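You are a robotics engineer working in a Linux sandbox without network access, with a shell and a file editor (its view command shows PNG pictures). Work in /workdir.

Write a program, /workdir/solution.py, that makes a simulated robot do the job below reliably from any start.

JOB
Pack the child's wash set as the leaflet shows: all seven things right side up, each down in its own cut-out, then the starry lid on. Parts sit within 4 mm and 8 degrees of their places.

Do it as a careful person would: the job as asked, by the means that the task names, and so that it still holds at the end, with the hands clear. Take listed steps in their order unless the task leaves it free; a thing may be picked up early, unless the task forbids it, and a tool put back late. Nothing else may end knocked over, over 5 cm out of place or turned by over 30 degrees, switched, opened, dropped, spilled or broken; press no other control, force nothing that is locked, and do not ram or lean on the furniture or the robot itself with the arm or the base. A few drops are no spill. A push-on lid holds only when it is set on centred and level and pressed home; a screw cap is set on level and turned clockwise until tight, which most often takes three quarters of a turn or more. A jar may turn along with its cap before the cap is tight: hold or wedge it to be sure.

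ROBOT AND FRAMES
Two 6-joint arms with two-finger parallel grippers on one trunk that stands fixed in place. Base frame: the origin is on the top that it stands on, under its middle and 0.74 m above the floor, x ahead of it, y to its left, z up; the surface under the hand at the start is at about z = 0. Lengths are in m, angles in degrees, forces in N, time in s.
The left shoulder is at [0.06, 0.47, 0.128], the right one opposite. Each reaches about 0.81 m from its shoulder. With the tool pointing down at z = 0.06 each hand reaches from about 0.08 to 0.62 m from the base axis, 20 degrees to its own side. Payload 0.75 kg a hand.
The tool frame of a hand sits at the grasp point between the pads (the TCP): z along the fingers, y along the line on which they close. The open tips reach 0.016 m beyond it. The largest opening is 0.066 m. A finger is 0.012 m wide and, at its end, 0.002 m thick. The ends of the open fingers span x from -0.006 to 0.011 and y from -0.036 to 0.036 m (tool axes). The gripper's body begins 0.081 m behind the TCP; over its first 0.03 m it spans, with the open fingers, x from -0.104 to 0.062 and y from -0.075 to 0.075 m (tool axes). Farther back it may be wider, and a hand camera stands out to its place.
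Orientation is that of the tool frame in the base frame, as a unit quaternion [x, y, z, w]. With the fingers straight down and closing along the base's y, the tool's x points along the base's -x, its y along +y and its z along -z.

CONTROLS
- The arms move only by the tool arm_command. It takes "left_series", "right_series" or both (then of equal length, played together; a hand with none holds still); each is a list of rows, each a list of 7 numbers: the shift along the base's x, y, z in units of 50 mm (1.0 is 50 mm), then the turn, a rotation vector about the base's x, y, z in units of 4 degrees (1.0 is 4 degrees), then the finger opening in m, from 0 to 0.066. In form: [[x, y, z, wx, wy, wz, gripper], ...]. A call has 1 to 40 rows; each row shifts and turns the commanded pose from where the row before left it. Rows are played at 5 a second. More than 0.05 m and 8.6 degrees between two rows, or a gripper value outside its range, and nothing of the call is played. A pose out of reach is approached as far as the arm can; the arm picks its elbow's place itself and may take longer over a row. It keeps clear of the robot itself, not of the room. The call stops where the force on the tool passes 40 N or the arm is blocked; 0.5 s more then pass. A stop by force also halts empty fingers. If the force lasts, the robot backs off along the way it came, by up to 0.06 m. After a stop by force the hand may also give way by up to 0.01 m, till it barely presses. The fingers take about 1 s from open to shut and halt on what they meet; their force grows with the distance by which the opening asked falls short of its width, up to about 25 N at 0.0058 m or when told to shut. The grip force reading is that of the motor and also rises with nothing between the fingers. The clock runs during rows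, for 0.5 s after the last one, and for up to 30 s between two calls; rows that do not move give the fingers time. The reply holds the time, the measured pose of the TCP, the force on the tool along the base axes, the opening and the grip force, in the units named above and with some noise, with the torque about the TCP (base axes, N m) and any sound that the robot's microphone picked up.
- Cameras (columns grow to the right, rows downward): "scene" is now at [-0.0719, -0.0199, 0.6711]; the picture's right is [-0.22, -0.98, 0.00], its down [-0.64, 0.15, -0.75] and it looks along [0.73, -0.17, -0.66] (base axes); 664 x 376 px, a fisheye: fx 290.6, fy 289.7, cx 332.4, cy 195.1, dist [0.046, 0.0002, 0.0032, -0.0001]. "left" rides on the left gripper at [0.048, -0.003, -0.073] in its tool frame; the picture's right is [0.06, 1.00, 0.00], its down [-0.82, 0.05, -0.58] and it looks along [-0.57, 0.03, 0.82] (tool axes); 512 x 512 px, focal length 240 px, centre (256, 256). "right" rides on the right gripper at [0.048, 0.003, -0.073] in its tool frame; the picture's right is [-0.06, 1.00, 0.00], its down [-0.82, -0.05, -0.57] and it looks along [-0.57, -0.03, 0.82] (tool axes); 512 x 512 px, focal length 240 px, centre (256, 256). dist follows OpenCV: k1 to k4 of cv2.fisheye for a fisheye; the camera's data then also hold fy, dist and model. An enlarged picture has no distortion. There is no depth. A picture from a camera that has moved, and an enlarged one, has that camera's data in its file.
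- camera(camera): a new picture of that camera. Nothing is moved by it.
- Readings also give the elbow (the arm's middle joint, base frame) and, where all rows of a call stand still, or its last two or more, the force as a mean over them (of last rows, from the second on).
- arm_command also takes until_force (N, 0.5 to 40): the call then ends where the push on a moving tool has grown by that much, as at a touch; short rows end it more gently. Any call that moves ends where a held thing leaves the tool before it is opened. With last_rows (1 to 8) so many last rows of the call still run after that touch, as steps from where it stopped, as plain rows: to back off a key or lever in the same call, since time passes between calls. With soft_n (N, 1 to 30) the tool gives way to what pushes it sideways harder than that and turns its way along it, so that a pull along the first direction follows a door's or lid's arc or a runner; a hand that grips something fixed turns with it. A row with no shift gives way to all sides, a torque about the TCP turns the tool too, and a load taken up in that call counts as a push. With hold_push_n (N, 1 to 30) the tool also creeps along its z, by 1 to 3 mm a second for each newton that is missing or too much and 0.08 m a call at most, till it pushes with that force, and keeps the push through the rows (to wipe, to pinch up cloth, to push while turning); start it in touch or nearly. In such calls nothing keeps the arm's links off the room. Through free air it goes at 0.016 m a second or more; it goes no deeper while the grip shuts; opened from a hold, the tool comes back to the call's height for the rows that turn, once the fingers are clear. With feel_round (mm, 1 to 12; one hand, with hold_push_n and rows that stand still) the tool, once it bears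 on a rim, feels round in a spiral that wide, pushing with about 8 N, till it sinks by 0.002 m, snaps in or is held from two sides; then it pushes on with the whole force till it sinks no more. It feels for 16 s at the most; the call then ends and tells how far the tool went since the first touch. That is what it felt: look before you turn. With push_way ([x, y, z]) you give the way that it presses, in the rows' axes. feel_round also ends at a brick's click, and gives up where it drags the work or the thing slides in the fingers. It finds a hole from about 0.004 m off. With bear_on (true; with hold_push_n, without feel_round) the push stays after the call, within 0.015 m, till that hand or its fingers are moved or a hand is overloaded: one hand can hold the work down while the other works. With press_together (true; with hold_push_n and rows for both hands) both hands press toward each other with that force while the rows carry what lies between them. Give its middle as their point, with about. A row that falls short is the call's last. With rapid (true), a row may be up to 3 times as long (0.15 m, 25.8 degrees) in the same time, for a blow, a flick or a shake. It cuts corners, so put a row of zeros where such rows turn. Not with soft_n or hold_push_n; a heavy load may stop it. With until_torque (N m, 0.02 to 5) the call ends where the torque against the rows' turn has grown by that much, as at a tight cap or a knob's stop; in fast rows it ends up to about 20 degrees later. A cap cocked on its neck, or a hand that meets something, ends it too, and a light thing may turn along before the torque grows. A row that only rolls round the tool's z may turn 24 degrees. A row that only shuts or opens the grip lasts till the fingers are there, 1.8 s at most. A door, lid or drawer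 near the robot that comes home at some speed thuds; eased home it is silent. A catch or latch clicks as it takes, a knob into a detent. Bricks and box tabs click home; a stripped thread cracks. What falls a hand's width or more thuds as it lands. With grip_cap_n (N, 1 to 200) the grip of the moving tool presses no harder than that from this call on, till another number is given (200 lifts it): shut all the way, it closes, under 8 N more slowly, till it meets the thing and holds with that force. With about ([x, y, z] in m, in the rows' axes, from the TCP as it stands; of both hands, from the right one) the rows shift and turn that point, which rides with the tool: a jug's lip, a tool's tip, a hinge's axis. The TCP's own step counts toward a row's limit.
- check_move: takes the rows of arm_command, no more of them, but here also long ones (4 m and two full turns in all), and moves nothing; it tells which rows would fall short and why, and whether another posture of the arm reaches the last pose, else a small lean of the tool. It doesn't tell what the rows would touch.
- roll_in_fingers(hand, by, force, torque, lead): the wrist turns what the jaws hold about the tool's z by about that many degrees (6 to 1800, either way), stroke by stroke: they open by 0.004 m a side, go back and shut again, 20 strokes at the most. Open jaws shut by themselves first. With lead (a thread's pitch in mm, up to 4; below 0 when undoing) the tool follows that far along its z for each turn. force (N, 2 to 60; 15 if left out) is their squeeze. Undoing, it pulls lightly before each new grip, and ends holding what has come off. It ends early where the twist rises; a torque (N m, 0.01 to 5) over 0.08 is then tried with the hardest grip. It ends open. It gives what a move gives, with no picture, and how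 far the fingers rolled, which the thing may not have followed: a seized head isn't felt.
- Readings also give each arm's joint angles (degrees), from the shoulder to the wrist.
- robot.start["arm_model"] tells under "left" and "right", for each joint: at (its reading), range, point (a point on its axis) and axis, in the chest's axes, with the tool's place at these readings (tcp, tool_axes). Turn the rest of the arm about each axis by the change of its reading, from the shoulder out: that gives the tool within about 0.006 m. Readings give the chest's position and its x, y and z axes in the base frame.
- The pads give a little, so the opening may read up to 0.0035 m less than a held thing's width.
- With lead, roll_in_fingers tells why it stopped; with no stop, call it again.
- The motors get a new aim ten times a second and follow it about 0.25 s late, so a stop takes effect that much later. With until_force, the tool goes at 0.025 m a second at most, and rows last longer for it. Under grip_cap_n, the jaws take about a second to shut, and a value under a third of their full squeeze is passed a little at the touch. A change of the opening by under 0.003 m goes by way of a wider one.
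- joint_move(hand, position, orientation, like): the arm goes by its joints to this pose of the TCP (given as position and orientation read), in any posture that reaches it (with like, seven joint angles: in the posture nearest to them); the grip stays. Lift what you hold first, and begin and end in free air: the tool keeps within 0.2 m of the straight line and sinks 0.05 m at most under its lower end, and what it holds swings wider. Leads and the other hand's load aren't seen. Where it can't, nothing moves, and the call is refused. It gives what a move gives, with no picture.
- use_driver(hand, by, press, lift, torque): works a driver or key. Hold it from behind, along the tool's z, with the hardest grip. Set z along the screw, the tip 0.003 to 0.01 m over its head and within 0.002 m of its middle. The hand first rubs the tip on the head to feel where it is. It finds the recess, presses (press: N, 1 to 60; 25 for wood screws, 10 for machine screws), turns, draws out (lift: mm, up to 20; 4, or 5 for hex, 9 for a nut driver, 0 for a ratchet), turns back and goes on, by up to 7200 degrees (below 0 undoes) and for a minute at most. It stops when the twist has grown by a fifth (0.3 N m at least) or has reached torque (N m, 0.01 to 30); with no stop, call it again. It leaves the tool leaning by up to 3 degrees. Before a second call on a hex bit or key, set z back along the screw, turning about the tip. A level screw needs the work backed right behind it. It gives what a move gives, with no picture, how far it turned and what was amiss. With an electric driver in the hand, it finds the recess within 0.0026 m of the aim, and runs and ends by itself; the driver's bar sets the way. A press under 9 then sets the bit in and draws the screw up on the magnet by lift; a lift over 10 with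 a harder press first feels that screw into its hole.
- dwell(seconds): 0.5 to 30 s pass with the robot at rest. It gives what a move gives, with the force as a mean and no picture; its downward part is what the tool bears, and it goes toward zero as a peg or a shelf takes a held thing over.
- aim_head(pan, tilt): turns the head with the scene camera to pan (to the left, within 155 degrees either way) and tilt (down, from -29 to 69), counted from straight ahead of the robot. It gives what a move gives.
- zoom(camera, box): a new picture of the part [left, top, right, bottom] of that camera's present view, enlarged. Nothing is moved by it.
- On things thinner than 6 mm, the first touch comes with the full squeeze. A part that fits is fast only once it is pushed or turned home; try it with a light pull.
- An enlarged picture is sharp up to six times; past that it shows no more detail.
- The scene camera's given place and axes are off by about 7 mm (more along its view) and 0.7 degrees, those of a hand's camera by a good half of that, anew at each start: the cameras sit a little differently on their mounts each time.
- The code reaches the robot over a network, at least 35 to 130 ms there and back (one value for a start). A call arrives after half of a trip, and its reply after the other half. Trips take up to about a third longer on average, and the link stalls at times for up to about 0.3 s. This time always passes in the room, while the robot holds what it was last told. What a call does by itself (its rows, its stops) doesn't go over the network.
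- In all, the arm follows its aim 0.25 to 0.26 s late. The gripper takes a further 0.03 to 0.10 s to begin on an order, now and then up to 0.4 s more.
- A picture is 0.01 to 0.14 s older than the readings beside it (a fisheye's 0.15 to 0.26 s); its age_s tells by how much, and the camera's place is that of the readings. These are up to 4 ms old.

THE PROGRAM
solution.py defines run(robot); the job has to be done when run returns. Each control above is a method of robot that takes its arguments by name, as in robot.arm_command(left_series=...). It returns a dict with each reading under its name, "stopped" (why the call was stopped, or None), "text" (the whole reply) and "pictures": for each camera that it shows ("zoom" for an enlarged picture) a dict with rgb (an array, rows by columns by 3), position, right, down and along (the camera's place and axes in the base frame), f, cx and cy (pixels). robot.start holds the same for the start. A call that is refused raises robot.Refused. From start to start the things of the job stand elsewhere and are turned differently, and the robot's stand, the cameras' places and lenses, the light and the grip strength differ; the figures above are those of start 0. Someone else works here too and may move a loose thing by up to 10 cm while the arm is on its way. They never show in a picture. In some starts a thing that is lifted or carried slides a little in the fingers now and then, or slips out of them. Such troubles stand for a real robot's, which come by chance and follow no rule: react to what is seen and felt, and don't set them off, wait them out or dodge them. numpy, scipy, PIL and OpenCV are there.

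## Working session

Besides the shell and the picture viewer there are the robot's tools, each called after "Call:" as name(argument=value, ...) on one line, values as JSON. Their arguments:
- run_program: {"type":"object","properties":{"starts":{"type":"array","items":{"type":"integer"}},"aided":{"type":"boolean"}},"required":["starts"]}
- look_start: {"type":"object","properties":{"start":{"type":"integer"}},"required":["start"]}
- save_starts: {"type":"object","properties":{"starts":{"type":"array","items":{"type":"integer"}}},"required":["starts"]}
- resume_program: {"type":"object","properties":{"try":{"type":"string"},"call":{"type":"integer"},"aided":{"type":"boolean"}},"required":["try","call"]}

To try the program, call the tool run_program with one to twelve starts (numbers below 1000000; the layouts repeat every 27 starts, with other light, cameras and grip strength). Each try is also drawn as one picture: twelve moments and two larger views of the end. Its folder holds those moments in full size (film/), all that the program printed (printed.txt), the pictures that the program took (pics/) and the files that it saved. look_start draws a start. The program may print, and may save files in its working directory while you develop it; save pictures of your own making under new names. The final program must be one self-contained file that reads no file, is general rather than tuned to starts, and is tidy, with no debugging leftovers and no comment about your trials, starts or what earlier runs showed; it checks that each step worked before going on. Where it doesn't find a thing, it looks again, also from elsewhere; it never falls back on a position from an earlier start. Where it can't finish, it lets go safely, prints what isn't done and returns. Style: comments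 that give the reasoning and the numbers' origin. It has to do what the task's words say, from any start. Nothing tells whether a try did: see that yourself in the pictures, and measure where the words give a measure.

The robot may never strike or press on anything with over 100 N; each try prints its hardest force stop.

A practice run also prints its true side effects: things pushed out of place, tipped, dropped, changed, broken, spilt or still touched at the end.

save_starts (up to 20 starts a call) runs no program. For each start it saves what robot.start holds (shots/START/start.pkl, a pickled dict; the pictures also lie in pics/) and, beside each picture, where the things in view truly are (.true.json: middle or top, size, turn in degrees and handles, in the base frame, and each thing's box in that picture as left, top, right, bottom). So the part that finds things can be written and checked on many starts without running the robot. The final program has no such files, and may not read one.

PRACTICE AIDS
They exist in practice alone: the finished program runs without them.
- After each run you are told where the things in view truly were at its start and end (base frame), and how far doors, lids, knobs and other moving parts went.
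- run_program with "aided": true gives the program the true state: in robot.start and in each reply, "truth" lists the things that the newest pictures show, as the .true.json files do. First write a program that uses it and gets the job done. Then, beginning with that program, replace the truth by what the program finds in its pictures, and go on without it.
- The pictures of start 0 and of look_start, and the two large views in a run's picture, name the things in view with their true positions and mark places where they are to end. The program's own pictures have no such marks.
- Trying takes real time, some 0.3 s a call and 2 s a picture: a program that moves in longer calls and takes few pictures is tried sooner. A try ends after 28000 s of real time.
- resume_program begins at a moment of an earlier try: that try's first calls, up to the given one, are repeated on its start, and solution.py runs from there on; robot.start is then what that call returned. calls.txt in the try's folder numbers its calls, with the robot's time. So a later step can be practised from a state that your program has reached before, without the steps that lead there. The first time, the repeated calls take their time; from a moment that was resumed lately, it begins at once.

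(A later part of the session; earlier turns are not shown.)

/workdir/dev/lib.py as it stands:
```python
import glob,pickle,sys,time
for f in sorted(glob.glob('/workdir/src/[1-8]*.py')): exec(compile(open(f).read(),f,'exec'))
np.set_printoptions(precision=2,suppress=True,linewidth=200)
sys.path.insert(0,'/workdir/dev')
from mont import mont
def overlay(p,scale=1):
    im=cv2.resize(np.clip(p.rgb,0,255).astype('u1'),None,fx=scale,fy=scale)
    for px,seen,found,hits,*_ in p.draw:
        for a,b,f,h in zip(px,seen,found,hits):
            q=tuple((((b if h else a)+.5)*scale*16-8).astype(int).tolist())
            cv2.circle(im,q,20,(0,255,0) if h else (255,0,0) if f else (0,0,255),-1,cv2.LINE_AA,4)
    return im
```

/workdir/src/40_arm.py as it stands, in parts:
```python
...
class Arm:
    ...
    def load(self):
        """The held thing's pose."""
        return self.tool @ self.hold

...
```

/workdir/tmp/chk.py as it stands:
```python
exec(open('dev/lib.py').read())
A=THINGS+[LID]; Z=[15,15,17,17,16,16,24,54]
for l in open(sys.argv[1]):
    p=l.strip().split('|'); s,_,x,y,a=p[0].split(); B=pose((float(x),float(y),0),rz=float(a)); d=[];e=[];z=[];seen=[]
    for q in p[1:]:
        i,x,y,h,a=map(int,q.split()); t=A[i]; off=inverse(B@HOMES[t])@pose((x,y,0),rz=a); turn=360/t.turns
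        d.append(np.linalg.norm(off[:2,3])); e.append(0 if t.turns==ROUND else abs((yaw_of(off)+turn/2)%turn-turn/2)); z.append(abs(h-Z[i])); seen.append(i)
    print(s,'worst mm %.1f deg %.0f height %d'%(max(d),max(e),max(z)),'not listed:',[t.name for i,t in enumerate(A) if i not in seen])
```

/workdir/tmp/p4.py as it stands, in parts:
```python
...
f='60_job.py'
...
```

View /workdir/runs/038_start36/film.png

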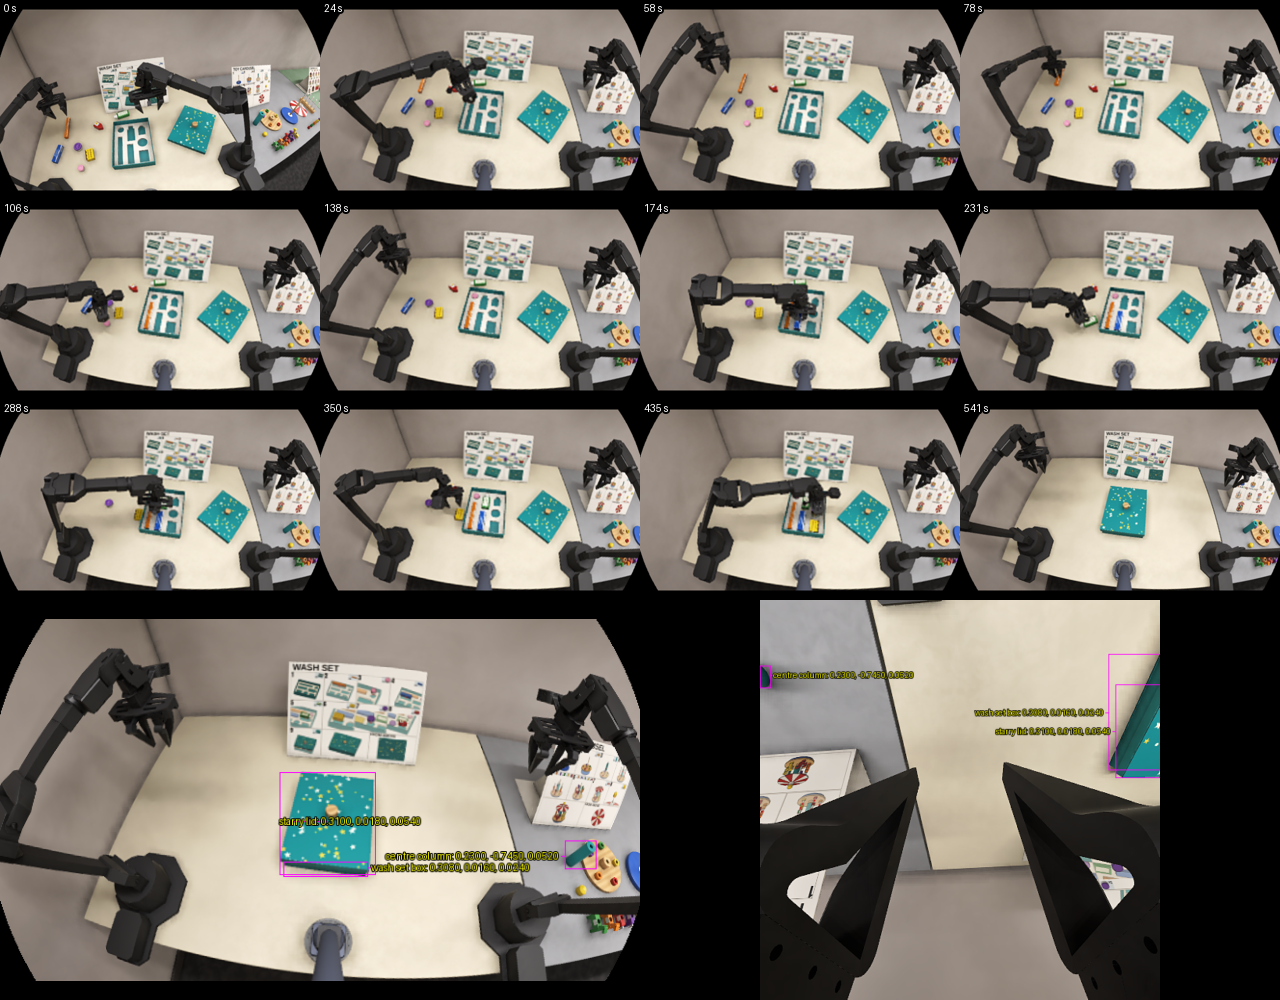

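```bash
cd /workdir; cat > tmp/prelid.py <<'E'
import glob,json,sys,os
from PIL import Image,ImageDraw
ims=[]
for d in sorted(glob.glob(f'runs/{sys.argv[1]}_start*'),key=lambda d:int(d.split('start')[1])):
    fs=sorted(glob.glob(d+'/pics/*.json'),key=lambda f:int(os.path.basename(f).split('_')[0]))
    fs=[f for f in fs if not f.endswith('true.json')]
    head=[json.load(open(f))['position'][2]>0.58 for f in fs]
    i=max(k for k,h in enumerate(head) if not h)
    while not head[i]: i-=1
    im=Image.open(fs[i][:-5]+'.png').convert('RGB').resize((480,480)); ImageDraw.Draw(im).text((6,6),d.split('_')[1],fill=(255,0,0)); ims.append(im)
o=Image.new('RGB',(1920,480*((len(ims)+3)//4)))
for k,im in enumerate(ims): o.paste(im,(480*(k%4),480*(k//4)))
o.save('tmp/a.png')
E
python3 tmp/prelid.py 038
```

```text
(no output)
```

View /workdir/tmp/a.png

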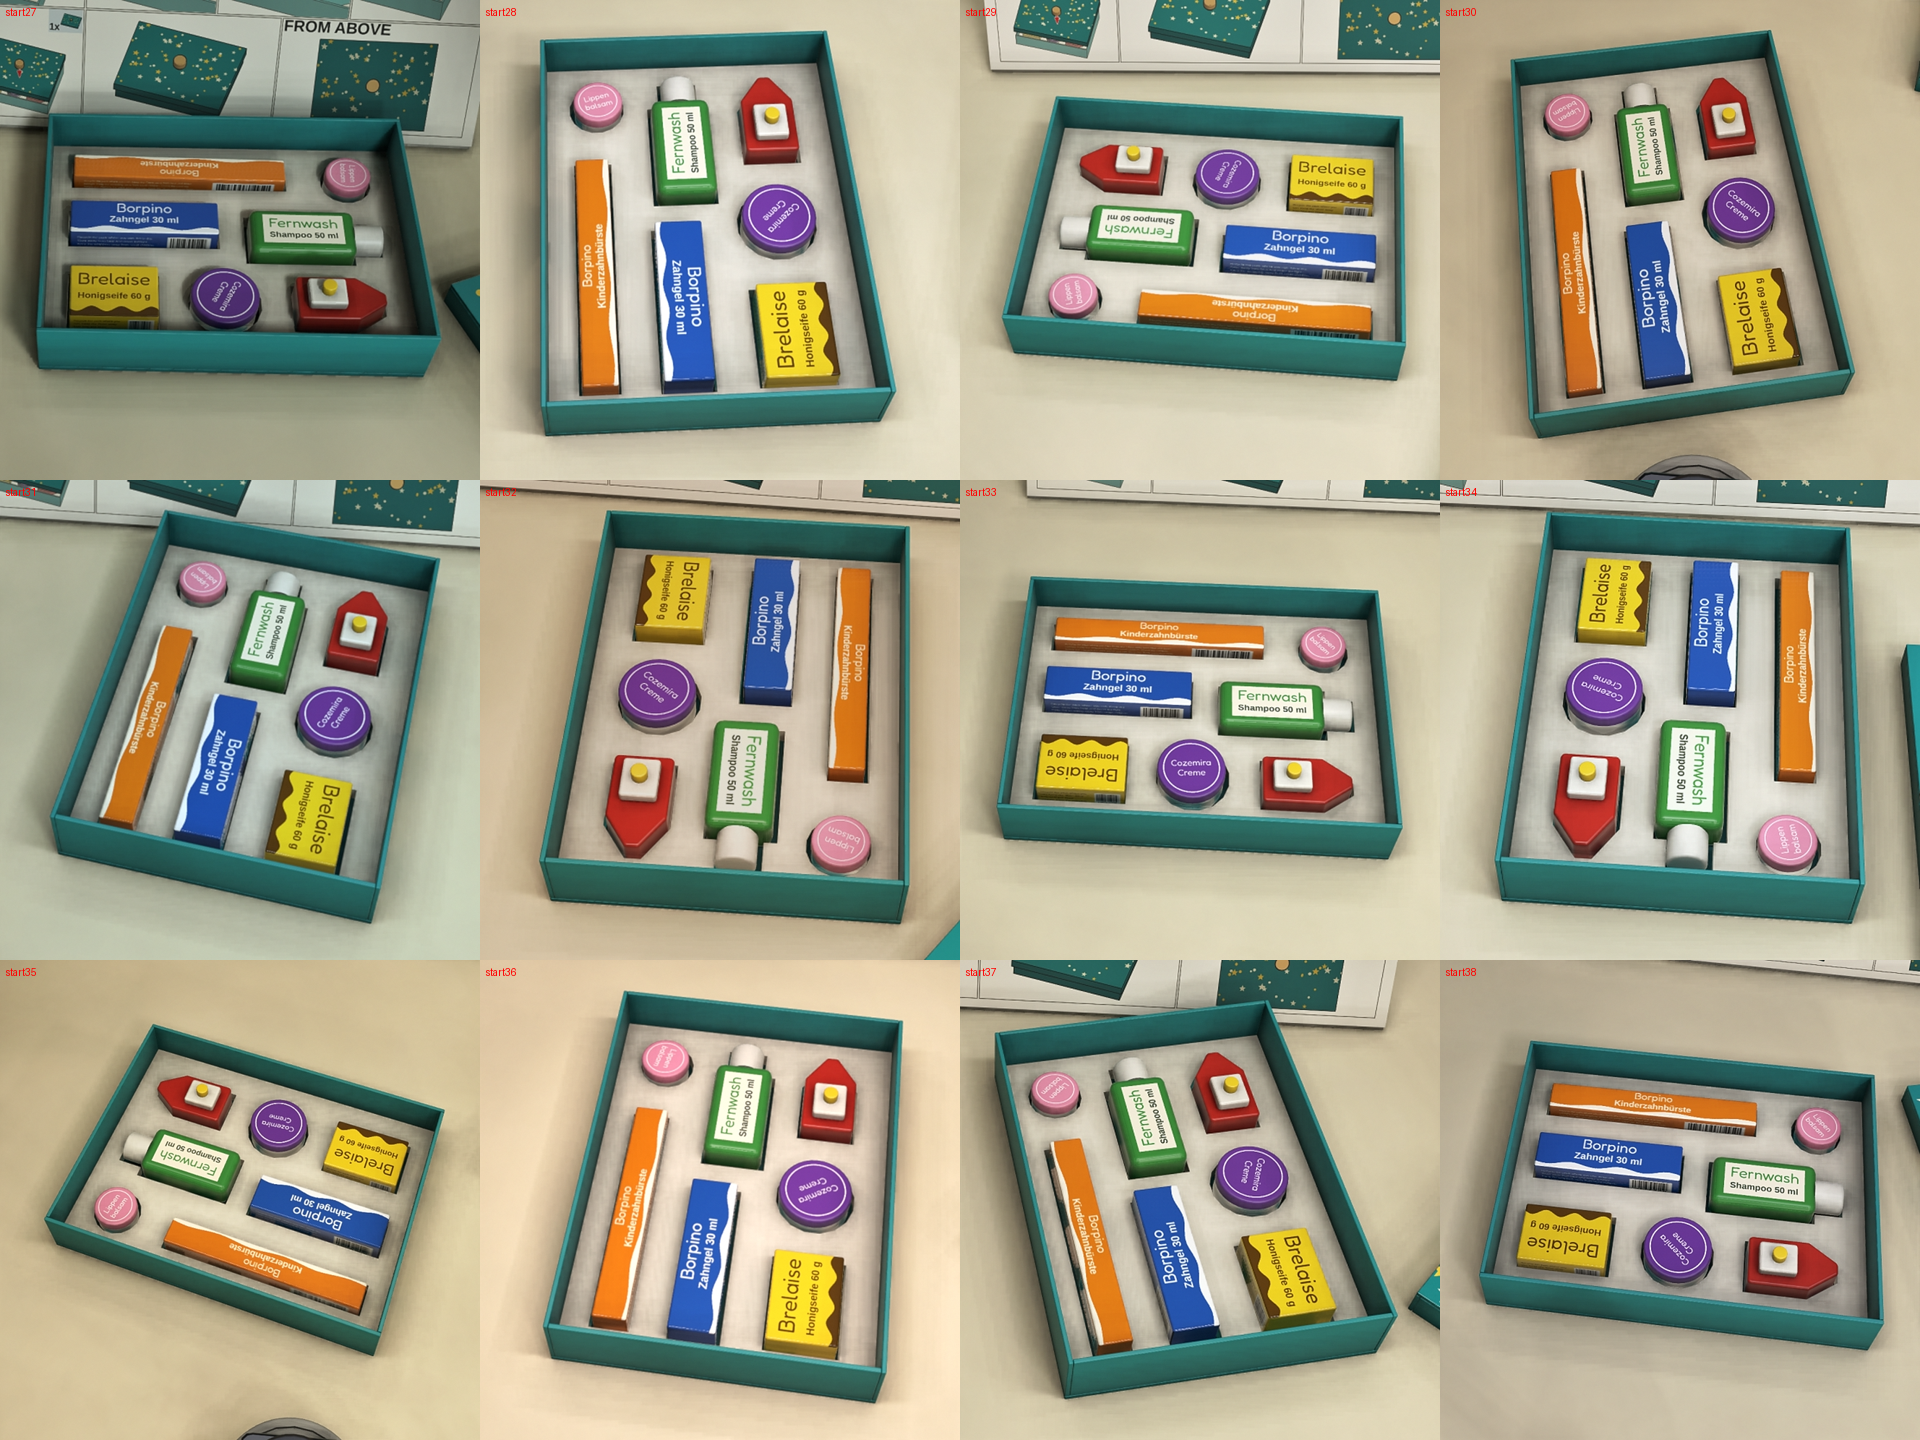

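Call:
run_program(starts=[93,94,95,96,97,98,99,100,101,102,103,104])

```text
start 93: the program ran to its end; ended at 415 s after 272 calls; force stops 0; side effects: none; picture: runs/039_start93/film.png
truly, at the start (base frame, m): wash set box middle [0.329, -0.028, 0.024], turned -105.0 degrees; toothbrush carton middle [0.526, -0.022, 0.011], turned -86.0 degrees; balm tin middle [0.433, 0.418, 0.011], turned -67.0 degrees; tooth gel carton middle [0.547, 0.378, 0.013], turned 68.0 degrees; travel shampoo middle [0.454, 0.315, 0.013], turned 87.0 degrees; honey soap carton middle [0.34, 0.309, 0.012], turned -83.0 degrees; cream tin middle [0.492, 0.204, 0.012], turned -49.0 degrees; bath boat middle [0.131, 0.223, 0.02], turned 80.0 degrees; starry lid middle [0.36, -0.389, 0.024], turned -56.0 degrees; wash set leaflet middle [0.66, -0.011, 0.133], turned -91.0 degrees
truly, at the end (base frame, m): wash set box middle [0.334, -0.032, 0.024], turned -105.0 degrees; toothbrush carton middle [0.407, -0.018, 0.015], turned -106.0 degrees; balm tin middle [0.371, -0.138, 0.015], turned 8.0 degrees; tooth gel carton middle [0.362, 0.022, 0.017], turned -105.0 degrees; travel shampoo middle [0.321, -0.095, 0.017], turned -105.0 degrees; honey soap carton middle [0.306, 0.06, 0.016], turned -105.0 degrees; cream tin middle [0.285, -0.016, 0.016], turned -64.0 degrees; bath boat middle [0.26, -0.091, 0.024], turned -105.0 degrees; starry lid middle [0.334, -0.031, 0.054], turned -105.0 degrees
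The set is packed and the lid is on.

start 94: the program ran to its end; ended at 412 s after 277 calls; force stops 0; side effects: none; picture: runs/039_start94/film.png
truly, at the start (base frame, m): wash set box middle [0.242, 0.054, 0.024], turned 86.0 degrees; toothbrush carton middle [0.635, 0.29, 0.011], turned 70.0 degrees; balm tin middle [0.483, 0.136, 0.011], turned -43.0 degrees; tooth gel carton middle [0.444, 0.237, 0.013], turned -93.0 degrees; travel shampoo middle [0.444, 0.459, 0.013], turned -1.0 degrees; honey soap carton middle [0.427, 0.056, 0.012], turned 50.0 degrees; cream tin middle [0.309, 0.339, 0.012], turned -61.0 degrees; bath boat middle [0.484, -0.083, 0.02], turned -35.0 degrees; starry lid middle [0.354, -0.361, 0.024], turned 76.0 degrees; wash set leaflet middle [0.656, -0.046, 0.133], turned -88.0 degrees
truly, at the end (base frame, m): wash set box middle [0.244, 0.052, 0.024], turned 85.0 degrees; tooth gel carton middle [0.225, -0.007, 0.017], turned -94.0 degrees; travel shampoo middle [0.242, 0.116, 0.017], turned 86.0 degrees; honey soap carton middle [0.29, -0.034, 0.016], turned 86.0 degrees; cream tin middle [0.295, 0.045, 0.016], turned -37.0 degrees; starry lid middle [0.244, 0.054, 0.054], turned 85.0 degrees
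The set is packed and the lid is on.

start 95: the program ran to its end; ended at 404 s after 279 calls; force stops 0; side effects: none; picture: runs/039_start95/film.png
truly, at the start (base frame, m): wash set box middle [0.3, 0.123, 0.024], turned -3.0 degrees; toothbrush carton middle [0.432, 0.3, 0.011], turned 149.0 degrees; balm tin middle [0.312, 0.475, 0.011], turned 93.0 degrees; tooth gel carton middle [0.537, 0.415, 0.013], turned -145.0 degrees; travel shampoo middle [0.488, 0.088, 0.013], turned -76.0 degrees; honey soap carton middle [0.246, 0.295, 0.012], turned -65.0 degrees; cream tin middle [0.417, 0.554, 0.012], turned 99.0 degrees; bath boat middle [0.202, 0.397, 0.02], turned 146.0 degrees; starry lid middle [0.321, -0.318, 0.024], turned 43.0 degrees; wash set leaflet middle [0.641, 0.114, 0.133], turned -87.0 degrees
truly, at the end (base frame, m): wash set box middle [0.301, 0.117, 0.024], turned -3.0 degrees; toothbrush carton middle [0.271, 0.187, 0.015], turned 176.0 degrees; balm tin middle [0.399, 0.174, 0.015], turned -45.0 degrees; tooth gel carton middle [0.242, 0.134, 0.017], turned 176.0 degrees; travel shampoo middle [0.364, 0.12, 0.017], turned -3.0 degrees; honey soap carton middle [0.217, 0.072, 0.016], turned -3.0 degrees; cream tin middle [0.295, 0.066, 0.016], turned 82.0 degrees; bath boat middle [0.375, 0.059, 0.024], turned -3.0 degrees; starry lid middle [0.3, 0.118, 0.054], turned -3.0 degrees; centre column middle [0.23, -0.745, 0.052], turned -90.0 degrees
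Setback: I lost sight of the cream tin.
The set is packed and the lid is on.

start 96: the program ran to its end; ended at 397 s after 281 calls; force stops 0; side effects: none; picture: runs/039_start96/film.png
truly, at the start (base frame, m): wash set box middle [0.401, 0.036, 0.024], turned 96.0 degrees; toothbrush carton middle [0.463, 0.42, 0.011], turned -98.0 degrees; balm tin middle [0.213, -0.008, 0.011], turned -29.0 degrees; tooth gel carton middle [0.361, 0.455, 0.013], turned -75.0 degrees; travel shampoo middle [0.225, 0.349, 0.013], turned -108.0 degrees; honey soap carton middle [0.355, 0.255, 0.012], turned 40.0 degrees; cream tin middle [0.517, 0.236, 0.012], turned -5.0 degrees; bath boat middle [0.184, 0.208, 0.02], turned 36.0 degrees; starry lid middle [0.35, -0.335, 0.024], turned 8.0 degrees; wash set leaflet middle [0.661, 0.059, 0.133], turned -90.0 degrees
truly, at the end (base frame, m): wash set box middle [0.401, 0.037, 0.024], turned 96.0 degrees; toothbrush carton middle [0.338, -0.003, 0.015], turned -84.0 degrees; balm tin middle [0.329, 0.124, 0.015], turned 5.0 degrees; tooth gel carton middle [0.395, -0.026, 0.017], turned -84.0 degrees; travel shampoo middle [0.388, 0.101, 0.017], turned 96.0 degrees; honey soap carton middle [0.462, -0.04, 0.016], turned -84.0 degrees; cream tin middle [0.452, 0.04, 0.016], turned -13.0 degrees; bath boat middle [0.447, 0.12, 0.024], turned 96.0 degrees; starry lid middle [0.402, 0.037, 0.054], turned 96.0 degrees; centre column middle [0.23, -0.745, 0.052], turned -90.0 degrees
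Setback: the balm tin isn't down in its place.
The set is packed and the lid is on.

start 97: the program ran to its end; ended at 495 s after 330 calls; force stops 0; side effects: none; picture: runs/039_start97/film.png
truly, at the start (base frame, m): wash set box middle [0.325, -0.041, 0.024], turned -1.0 degrees; toothbrush carton middle [0.457, 0.206, 0.011], turned 80.0 degrees; balm tin middle [0.296, 0.231, 0.011], turned 29.0 degrees; tooth gel carton middle [0.554, 0.414, 0.013], turned -42.0 degrees; travel shampoo middle [0.204, 0.403, 0.013], turned 51.0 degrees; honey soap carton middle [0.597, 0.229, 0.012], turned -108.0 degrees; cream tin middle [0.333, 0.354, 0.012], turned 99.0 degrees; bath boat middle [0.369, 0.155, 0.02], turned 47.0 degrees; starry lid middle [0.31, -0.345, 0.024], turned 106.0 degrees; wash set leaflet middle [0.604, -0.06, 0.133], turned -90.0 degrees
truly, at the end (base frame, m): wash set box middle [0.329, -0.03, 0.024], turned -1.0 degrees; tooth gel carton middle [0.268, -0.016, 0.017], turned -1.0 degrees; travel shampoo middle [0.394, -0.025, 0.017], turned -1.0 degrees; honey soap carton middle [0.246, -0.081, 0.016], turned -1.0 degrees; cream tin middle [0.324, -0.083, 0.016], turned 52.0 degrees; starry lid middle [0.33, -0.029, 0.054], turned -1.0 degrees
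The set is packed and the lid is on.

start 98: the program ran to its end; ended at 388 s after 253 calls; force stops 0; side effects: none; picture: runs/039_start98/film.png
truly, at the start (base frame, m): wash set box middle [0.318, 0.078, 0.024], turned -85.0 degrees; toothbrush carton middle [0.441, 0.367, 0.011], turned -93.0 degrees; balm tin middle [0.221, 0.41, 0.011], turned -98.0 degrees; tooth gel carton middle [0.124, 0.183, 0.013], turned -171.0 degrees; travel shampoo middle [0.326, 0.317, 0.013], turned -174.0 degrees; honey soap carton middle [0.614, 0.454, 0.012], turned -171.0 degrees; cream tin middle [0.306, 0.413, 0.012], turned 115.0 degrees; bath boat middle [0.48, -0.003, 0.02], turned 179.0 degrees; starry lid middle [0.307, -0.247, 0.024], turned 70.0 degrees; centre column middle [0.23, -0.745, 0.052], turned -90.0 degrees; carousel leaflet middle [0.459, -0.835, 0.133], turned -90.0 degrees
truly, at the end (base frame, m): wash set box middle [0.319, 0.076, 0.024], turned -85.0 degrees; toothbrush carton middle [0.384, 0.115, 0.015], turned -85.0 degrees; balm tin middle [0.391, -0.012, 0.015], turned 71.0 degrees; tooth gel carton middle [0.329, 0.137, 0.017], turned 95.0 degrees; travel shampoo middle [0.331, 0.013, 0.017], turned -85.0 degrees; honey soap carton middle [0.26, 0.153, 0.016], turned 95.0 degrees; cream tin middle [0.267, 0.076, 0.016], turned 102.0 degrees; bath boat middle [0.272, -0.004, 0.024], turned -85.0 degrees; starry lid middle [0.32, 0.078, 0.054], turned -85.0 degrees; centre column middle [0.23, -0.745, 0.052], turned -90.0 degrees
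The set is packed and the lid is on.

start 99: the program ran to its end; ended at 428 s after 305 calls; force stops 0; side effects: none; picture: runs/039_start99/film.png
truly, at the start (base frame, m): wash set box middle [0.211, -0.105, 0.024], turned 3.0 degrees; toothbrush carton middle [0.373, 0.201, 0.011], turned -57.0 degrees; balm tin middle [0.285, 0.223, 0.011], turned 1.0 degrees; tooth gel carton middle [0.442, 0.41, 0.013], turned 59.0 degrees; travel shampoo middle [0.077, 0.113, 0.013], turned -99.0 degrees; honey soap carton middle [0.154, 0.292, 0.012], turned 84.0 degrees; cream tin middle [0.17, 0.054, 0.012], turned 101.0 degrees; bath boat middle [0.407, 0.0, 0.02], turned 65.0 degrees; starry lid middle [0.417, -0.409, 0.024], turned -134.0 degrees; wash set leaflet middle [0.601, 0.016, 0.133], turned -81.0 degrees
truly, at the end (base frame, m): wash set box middle [0.215, -0.09, 0.024], turned 3.0 degrees; toothbrush carton middle [0.178, -0.025, 0.015], turned 3.0 degrees; balm tin middle [0.305, -0.023, 0.015], turned -8.0 degrees; tooth gel carton middle [0.155, -0.079, 0.017], turned 3.0 degrees; cream tin middle [0.214, -0.141, 0.016], turned 57.0 degrees; bath boat middle [0.294, -0.142, 0.024], turned 3.0 degrees; starry lid middle [0.216, -0.089, 0.054], turned 3.0 degrees
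The set is packed and the lid is on.

start 100: the program ran to its end; ended at 428 s after 281 calls; force stops 0; side effects: none; picture: runs/039_start100/film.png
truly, at the start (base frame, m): wash set box middle [0.26, -0.006, 0.024], turned -89.0 degrees; toothbrush carton middle [0.401, 0.24, 0.011], turned -90.0 degrees; balm tin middle [0.459, 0.061, 0.011], turned -7.0 degrees; tooth gel carton middle [0.525, 0.422, 0.013], turned -113.0 degrees; travel shampoo middle [0.072, 0.268, 0.013], turned -106.0 degrees; honey soap carton middle [0.233, 0.478, 0.012], turned -74.0 degrees; cream tin middle [0.06, 0.089, 0.012], turned -174.0 degrees; bath boat middle [0.509, 0.313, 0.02], turned -17.0 degrees; starry lid middle [0.352, -0.316, 0.024], turned 105.0 degrees; wash set leaflet middle [0.603, 0.033, 0.133], turned -90.0 degrees
truly, at the end (base frame, m): wash set box middle [0.263, -0.005, 0.024], turned -89.0 degrees; toothbrush carton middle [0.33, 0.029, 0.015], turned -89.0 degrees; balm tin middle [0.328, -0.097, 0.015], turned -8.0 degrees; travel shampoo middle [0.27, -0.068, 0.017], turned -90.0 degrees; cream tin middle [0.211, -0.002, 0.016], turned 127.0 degrees; bath boat middle [0.21, -0.081, 0.024], turned -89.0 degrees; starry lid middle [0.265, -0.003, 0.054], turned -89.0 degrees
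The set is packed and the lid is on.

start 101: the program ran to its end; ended at 366 s after 258 calls; force stops 0; side effects: none; picture: runs/039_start101/film.png
truly, at the start (base frame, m): wash set box middle [0.262, -0.032, 0.024], turned -6.0 degrees; toothbrush carton middle [0.221, 0.148, 0.011], turned 12.0 degrees; balm tin middle [0.185, 0.22, 0.011], turned -132.0 degrees; tooth gel carton middle [0.327, 0.334, 0.013], turned 87.0 degrees; travel shampoo middle [0.381, 0.184, 0.013], turned -100.0 degrees; honey soap carton middle [0.498, 0.257, 0.012], turned 180.0 degrees; cream tin middle [0.076, 0.231, 0.012], turned -95.0 degrees; bath boat middle [0.47, 0.026, 0.02], turned 23.0 degrees; starry lid middle [0.286, -0.343, 0.024], turned 124.0 degrees; wash set leaflet middle [0.643, -0.116, 0.133], turned -84.0 degrees
truly, at the end (base frame, m): wash set box middle [0.263, -0.037, 0.024], turned -6.0 degrees; tooth gel carton middle [0.203, -0.017, 0.017], turned 174.0 degrees; travel shampoo middle [0.327, -0.036, 0.017], turned -6.0 degrees; honey soap carton middle [0.176, -0.079, 0.016], turned 174.0 degrees; cream tin middle [0.255, -0.088, 0.016], turned 170.0 degrees; starry lid middle [0.264, -0.036, 0.054], turned -6.0 degrees
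The set is packed and the lid is on.

start 102: the program ran to its end; ended at 339 s after 246 calls; force stops 0; side effects: none; picture: runs/039_start102/film.png
truly, at the start (base frame, m): wash set box middle [0.387, 0.107, 0.024], turned 8.0 degrees; toothbrush carton middle [0.537, 0.392, 0.011], turned -48.0 degrees; balm tin middle [0.158, 0.234, 0.011], turned -75.0 degrees; tooth gel carton middle [0.383, 0.428, 0.013], turned -95.0 degrees; travel shampoo middle [0.081, 0.253, 0.013], turned 61.0 degrees; honey soap carton middle [0.311, 0.472, 0.012], turned 55.0 degrees; cream tin middle [0.104, 0.081, 0.012], turned 29.0 degrees; bath boat middle [0.234, 0.31, 0.02], turned 82.0 degrees; starry lid middle [0.336, -0.271, 0.024], turned 110.0 degrees; wash set leaflet middle [0.653, 0.064, 0.133], turned -92.0 degrees
truly, at the end (base frame, m): wash set box middle [0.389, 0.102, 0.024], turned 8.0 degrees; toothbrush carton middle [0.347, 0.164, 0.015], turned 7.0 degrees; balm tin middle [0.474, 0.178, 0.015], turned -140.0 degrees; travel shampoo middle [0.452, 0.117, 0.017], turned 8.0 degrees; cream tin middle [0.393, 0.05, 0.016], turned -43.0 degrees; bath boat middle [0.471, 0.057, 0.024], turned 8.0 degrees; starry lid middle [0.389, 0.103, 0.054], turned 7.0 degrees; centre column middle [0.23, -0.745, 0.052], turned -90.0 degrees
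Setback: I lost sight of the tooth gel carton.
The set is packed and the lid is on.

start 103: the program ran to its end; ended at 418 s after 287 calls; force stops 0; side effects: none; picture: runs/039_start103/film.png
truly, at the start (base frame, m): wash set box middle [0.297, 0.045, 0.024], turned -89.0 degrees; toothbrush carton middle [0.479, 0.385, 0.011], turned 100.0 degrees; balm tin middle [0.388, 0.397, 0.011], turned 73.0 degrees; tooth gel carton middle [0.37, 0.28, 0.013], turned -107.0 degrees; travel shampoo middle [0.483, 0.021, 0.013], turned 109.0 degrees; honey soap carton middle [0.088, 0.263, 0.012], turned -112.0 degrees; cream tin middle [0.276, 0.315, 0.012], turned 126.0 degrees; bath boat middle [0.566, 0.44, 0.02], turned -41.0 degrees; starry lid middle [0.283, -0.306, 0.024], turned -159.0 degrees; wash set leaflet middle [0.665, 0.114, 0.133], turned -91.0 degrees
truly, at the end (base frame, m): wash set box middle [0.297, 0.045, 0.024], turned -89.0 degrees; toothbrush carton middle [0.363, 0.078, 0.015], turned 91.0 degrees; balm tin middle [0.362, -0.048, 0.015], turned 44.0 degrees; tooth gel carton middle [0.309, 0.106, 0.017], turned -89.0 degrees; travel shampoo middle [0.303, -0.02, 0.017], turned -90.0 degrees; cream tin middle [0.244, 0.047, 0.016], turned 126.0 degrees; bath boat middle [0.244, -0.033, 0.024], turned -89.0 degrees; starry lid middle [0.298, 0.045, 0.054], turned -89.0 degrees; centre column middle [0.23, -0.745, 0.052], turned -90.0 degrees
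The set is packed and the lid is on.

start 104: the program ran to its end; ended at 343 s after 229 calls; force stops 0; side effects: none; picture: runs/039_start104/film.png
truly, at the start (base frame, m): wash set box middle [0.261, -0.048, 0.024], turned 164.0 degrees; toothbrush carton middle [0.568, 0.184, 0.011], turned -179.0 degrees; balm tin middle [0.432, 0.365, 0.011], turned -164.0 degrees; tooth gel carton middle [0.328, 0.23, 0.013], turned -128.0 degrees; travel shampoo middle [0.496, 0.045, 0.013], turned 62.0 degrees; honey soap carton middle [0.241, 0.38, 0.012], turned -39.0 degrees; cream tin middle [0.151, 0.182, 0.012], turned 119.0 degrees; bath boat middle [0.502, 0.377, 0.02], turned -135.0 degrees; starry lid middle [0.316, -0.365, 0.024], turned -99.0 degrees; wash set leaflet middle [0.662, -0.091, 0.133], turned -89.0 degrees
truly, at the end (base frame, m): wash set box middle [0.264, -0.049, 0.024], turned 164.0 degrees; toothbrush carton middle [0.278, -0.121, 0.015], turned 164.0 degrees; balm tin middle [0.156, -0.083, 0.015], turned 61.0 degrees; tooth gel carton middle [0.318, -0.078, 0.017], turned -15.0 degrees; travel shampoo middle [0.202, -0.037, 0.017], turned 165.0 degrees; honey soap carton middle [0.356, -0.022, 0.016], turned 165.0 degrees; cream tin middle [0.279, 0.001, 0.016], turned 87.0 degrees; bath boat middle [0.206, 0.025, 0.024], turned 164.0 degrees; starry lid middle [0.265, -0.048, 0.054], turned 164.0 degrees
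The set is packed and the lid is on.
```

Call:
run_program(starts=[105,106,107])

```text
start 105: the program ran to its end; ended at 453 s after 338 calls; force stops 0; side effects: none; picture: runs/040_start105/film.png
truly, at the start (base frame, m): wash set box middle [0.238, 0.072, 0.024], turned 110.0 degrees; toothbrush carton middle [0.459, 0.503, 0.011], turned -16.0 degrees; balm tin middle [0.377, 0.378, 0.011], turned -21.0 degrees; tooth gel carton middle [0.386, 0.298, 0.013], turned 34.0 degrees; travel shampoo middle [0.426, 0.151, 0.013], turned -92.0 degrees; honey soap carton middle [0.597, 0.34, 0.012], turned 126.0 degrees; cream tin middle [0.255, 0.452, 0.012], turned 95.0 degrees; bath boat middle [0.269, 0.346, 0.02], turned 134.0 degrees; starry lid middle [0.32, -0.334, 0.024], turned -19.0 degrees; centre column middle [0.23, -0.745, 0.052], turned -90.0 degrees; carousel leaflet middle [0.459, -0.835, 0.133], turned -90.0 degrees; wash set leaflet middle [0.649, 0.07, 0.133], turned -90.0 degrees
truly, at the end (base frame, m): wash set box middle [0.24, 0.065, 0.024], turned 110.0 degrees; toothbrush carton middle [0.189, 0.01, 0.015], turned -70.0 degrees; balm tin middle [0.148, 0.132, 0.015], turned -33.0 degrees; tooth gel carton middle [0.248, 0.005, 0.017], turned -70.0 degrees; travel shampoo middle [0.213, 0.125, 0.017], turned 110.0 degrees; honey soap carton middle [0.318, 0.005, 0.016], turned 110.0 degrees; cream tin middle [0.289, 0.082, 0.016], turned 99.0 degrees; bath boat middle [0.265, 0.157, 0.024], turned 110.0 degrees; starry lid middle [0.24, 0.066, 0.054], turned 110.0 degrees; centre column middle [0.23, -0.745, 0.052], turned -90.0 degrees
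Setback: the shampoo doesn't go down into its place.
The set is packed and the lid is on.

start 106: the program ran to its end; ended at 364 s after 252 calls; force stops 0; side effects: none; picture: runs/040_start106/film.png
truly, at the start (base frame, m): wash set box middle [0.357, -0.005, 0.024], turned -92.0 degrees; toothbrush carton middle [0.562, 0.419, 0.011], turned 64.0 degrees; balm tin middle [0.189, 0.052, 0.011], turned -146.0 degrees; tooth gel carton middle [0.409, 0.444, 0.013], turned -65.0 degrees; travel shampoo middle [0.32, 0.216, 0.013], turned -64.0 degrees; honey soap carton middle [0.111, 0.059, 0.012], turned 126.0 degrees; cream tin middle [0.444, 0.254, 0.012], turned -73.0 degrees; bath boat middle [0.234, 0.321, 0.02], turned 99.0 degrees; starry lid middle [0.351, -0.321, 0.024], turned 107.0 degrees; wash set leaflet middle [0.649, 0.02, 0.133], turned -90.0 degrees
truly, at the end (base frame, m): wash set box middle [0.36, -0.005, 0.024], turned -93.0 degrees; toothbrush carton middle [0.43, 0.025, 0.015], turned -93.0 degrees; balm tin middle [0.419, -0.101, 0.015], turned 2.0 degrees; travel shampoo middle [0.364, -0.068, 0.017], turned -93.0 degrees; cream tin middle [0.308, 0.0, 0.016], turned -75.0 degrees; bath boat middle [0.302, -0.078, 0.024], turned -93.0 degrees; starry lid middle [0.361, -0.005, 0.054], turned -93.0 degrees
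Setback: the lid isn't where it was.
The set is packed and the lid is on.

start 107: the program ran to its end; ended at 532 s after 365 calls; force stops 0; side effects: none; picture: runs/040_start107/film.png
truly, at the start (base frame, m): wash set box middle [0.387, -0.089, 0.024], turned 12.0 degrees; toothbrush carton middle [0.6, 0.284, 0.011], turned -47.0 degrees; balm tin middle [0.247, 0.232, 0.011], turned -126.0 degrees; tooth gel carton middle [0.421, 0.372, 0.013], turned 108.0 degrees; travel shampoo middle [0.468, 0.163, 0.013], turned -130.0 degrees; honey soap carton middle [0.245, 0.135, 0.012], turned -27.0 degrees; cream tin middle [0.447, 0.27, 0.012], turned -98.0 degrees; bath boat middle [0.335, 0.093, 0.02], turned 139.0 degrees; starry lid middle [0.348, -0.405, 0.024], turned -108.0 degrees; wash set leaflet middle [0.662, -0.096, 0.133], turned -90.0 degrees
truly, at the end (base frame, m): wash set box middle [0.39, -0.081, 0.024], turned 11.0 degrees; toothbrush carton middle [0.343, -0.021, 0.015], turned 11.0 degrees; balm tin middle [0.47, -0.001, 0.015], turned -130.0 degrees; starry lid middle [0.391, -0.079, 0.054], turned 11.0 degrees
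The set is packed and the lid is on.
```

```bash
cd /workdir; md5sum solution.py hist/final2.py runs/040_start107/solution.py; cat > tmp/ends39.txt <<'E'
93 box 334 -32 -105|0 407 -18 15 -106|1 371 -138 15 8|2 362 22 17 -105|3 321 -95 17 -105|4 306 60 16 -105|5 285 -16 16 -64|6 260 -91 24 -105|7 334 -31 54 -105
94 box 244 52 85|2 225 -7 17 -94|3 242 116 17 86|4 290 -34 16 86|5 295 45 16 -37|7 244 54 54 85
95 box 301 117 -3|0 271 187 15 176|1 399 174 15 -45|2 242 134 17 176|3 364 120 17 -3|4 217 72 16 -3|5 295 66 16 82|6 375 59 24 -3|7 300 118 54 -3
96 box 401 37 96|0 338 -3 15 -84|1 329 124 15 5|2 395 -26 17 -84|3 388 101 17 96|4 462 -40 16 -84|5 452 40 16 -13|6 447 120 24 96|7 402 37 54 96
97 box 329 -30 -1|2 268 -16 17 -1|3 394 -25 17 -1|4 246 -81 16 -1|5 324 -83 16 52|7 330 -29 54 -1
98 box 319 76 -85|0 384 115 15 -85|1 391 -12 15 71|2 329 137 17 95|3 331 13 17 -85|4 260 153 16 95|5 267 76 16 102|6 272 -4 24 -85|7 320 78 54 -85
99 box 215 -90 3|0 178 -25 15 3|1 305 -23 15 -8|2 155 -79 17 3|5 214 -141 16 57|6 294 -142 24 3|7 216 -89 54 3
100 box 263 -5 -89|0 330 29 15 -89|1 328 -97 15 -8|3 270 -68 17 -90|5 211 -2 16 127|6 210 -81 24 -89|7 265 -3 54 -89
101 box 263 -37 -6|2 203 -17 17 174|3 327 -36 17 -6|4 176 -79 16 174|5 255 -88 16 170|7 264 -36 54 -6
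102 box 389 102 8|0 347 164 15 7|1 474 178 15 -140|3 452 117 17 8|5 393 50 16 -43|6 471 57 24 8|7 389 103 54 7
103 box 297 45 -89|0 363 78 15 91|1 362 -48 15 44|2 309 106 17 -89|3 303 -20 17 -90|5 244 47 16 126|6 244 -33 24 -89|7 298 45 54 -89
104 box 264 -49 164|0 278 -121 15 164|1 156 -83 15 61|2 318 -78 17 -15|3 202 -37 17 165|4 356 -22 16 165|5 279 1 16 87|6 206 25 24 164|7 265 -48 54 164
105 box 240 65 110|0 189 10 15 -70|1 148 132 15 -33|2 248 5 17 -70|3 213 125 17 110|4 318 5 16 110|5 289 82 16 99|6 265 157 24 110|7 240 66 54 110
106 box 360 -5 -93|0 430 25 15 -93|1 419 -101 15 2|3 364 -68 17 -93|5 308 0 16 -75|6 302 -78 24 -93|7 361 -5 54 -93
107 box 390 -81 11|0 343 -21 15 11|1 470 -1 15 -130|7 391 -79 54 11
E
python3 tmp/chk.py tmp/ends39.txt | cut -d' ' -f1-8 | tr '\n' ';'; python3 tmp/prelid.py '0[34][90]' 2>&1 | tail -1; sed -i "s/runs\/{sys.argv\[1\]}_start\*'),/runs\/{sys.argv[1]}_start*')+(glob.glob(f'runs\/{sys.argv[2]}_start*') if sys.argv[2:] else []),/" tmp/prelid.py; python3 tmp/prelid.py 039 040; python3 -c "
from PIL import Image
im=Image.open('tmp/a.png'); im.resize((1600,1600)).save('tmp/a.png'); print(im.size)"; grep -h Setback runs/0{38,39,40}_start*/printed.txt | sed 's/: stopped in row.*left the tool.*/ (thing left the tool)/' | sort | uniq -c
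```

```text
0fa1d6b9a6bb237bd8ea2aa905197687  solution.py
0fa1d6b9a6bb237bd8ea2aa905197687  hist/final2.py
0fa1d6b9a6bb237bd8ea2aa905197687  runs/040_start107/solution.py
93 worst mm 2.3 deg 1 height 0;94 worst mm 2.0 deg 1 height 0;95 worst mm 2.7 deg 1 height 0;96 worst mm 2.5 deg 0 height 0;97 worst mm 1.6 deg 0 height 0;98 worst mm 2.2 deg 0 height 0;99 worst mm 1.4 deg 0 height 0;100 worst mm 2.8 deg 1 height 0;101 worst mm 1.8 deg 0 height 0;102 worst mm 2.3 deg 1 height 0;103 worst mm 1.6 deg 1 height 0;104 worst mm 2.4 deg 1 height 0;105 worst mm 2.2 deg 0 height 0;106 worst mm 1.8 deg 0 height 0;107 worst mm 2.2 deg 0 height 0;(1920, 1920)
      2 Setback: I lost sight of the balm tin.
      1 Setback: I lost sight of the cream tin.
      1 Setback: I lost sight of the soap carton.
      1 Setback: I lost sight of the tooth gel carton.
      2 Setback: the balm tin isn't down in its place.
      1 Setback: the balm tin isn't where it was.
      1 Setback: the cream tin isn't where it was.
      1 Setback: the fingers closed to 48 mm on the soap carton.
      2 Setback: the left arm was stopped (thing left the tool)
      1 Setback: the lid isn't where it was.
      1 Setback: the shampoo doesn't go down into its place.
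      1 Setback: the shampoo isn't where it was.
      1 Setback: the soap carton isn't down in its place.
```

View /workdir/tmp/a.png

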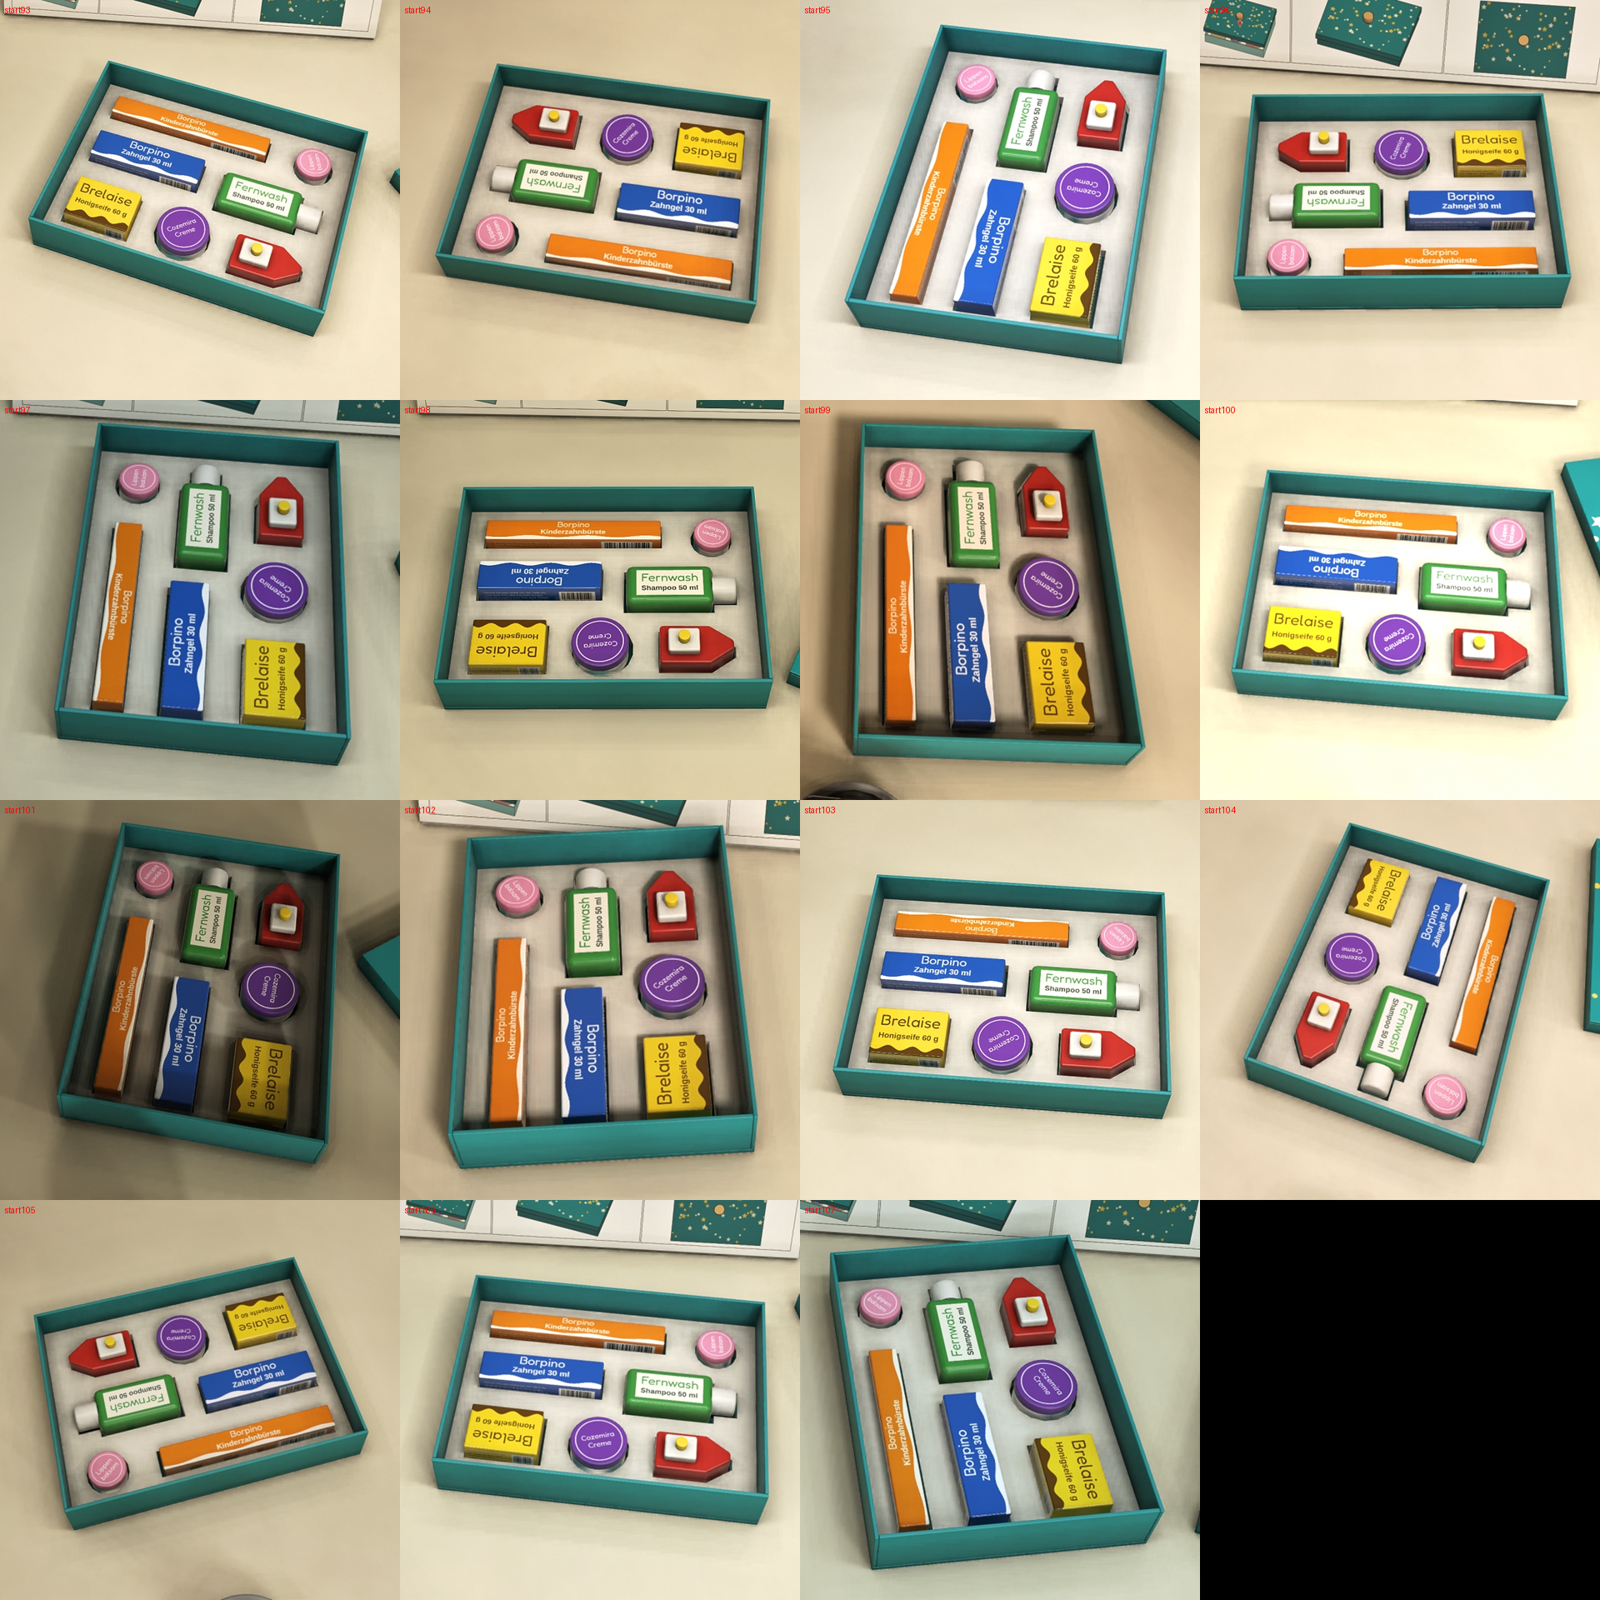

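```bash
cd /workdir && md5sum solution.py hist/final2.py && python3 -m py_compile solution.py && echo compiles && grep -nE "open\(|pickle|imwrite|imread|truth" solution.py | head
```

```text
0fa1d6b9a6bb237bd8ea2aa905197687  solution.py
0fa1d6b9a6bb237bd8ea2aa905197687  hist/final2.py
compiles
```

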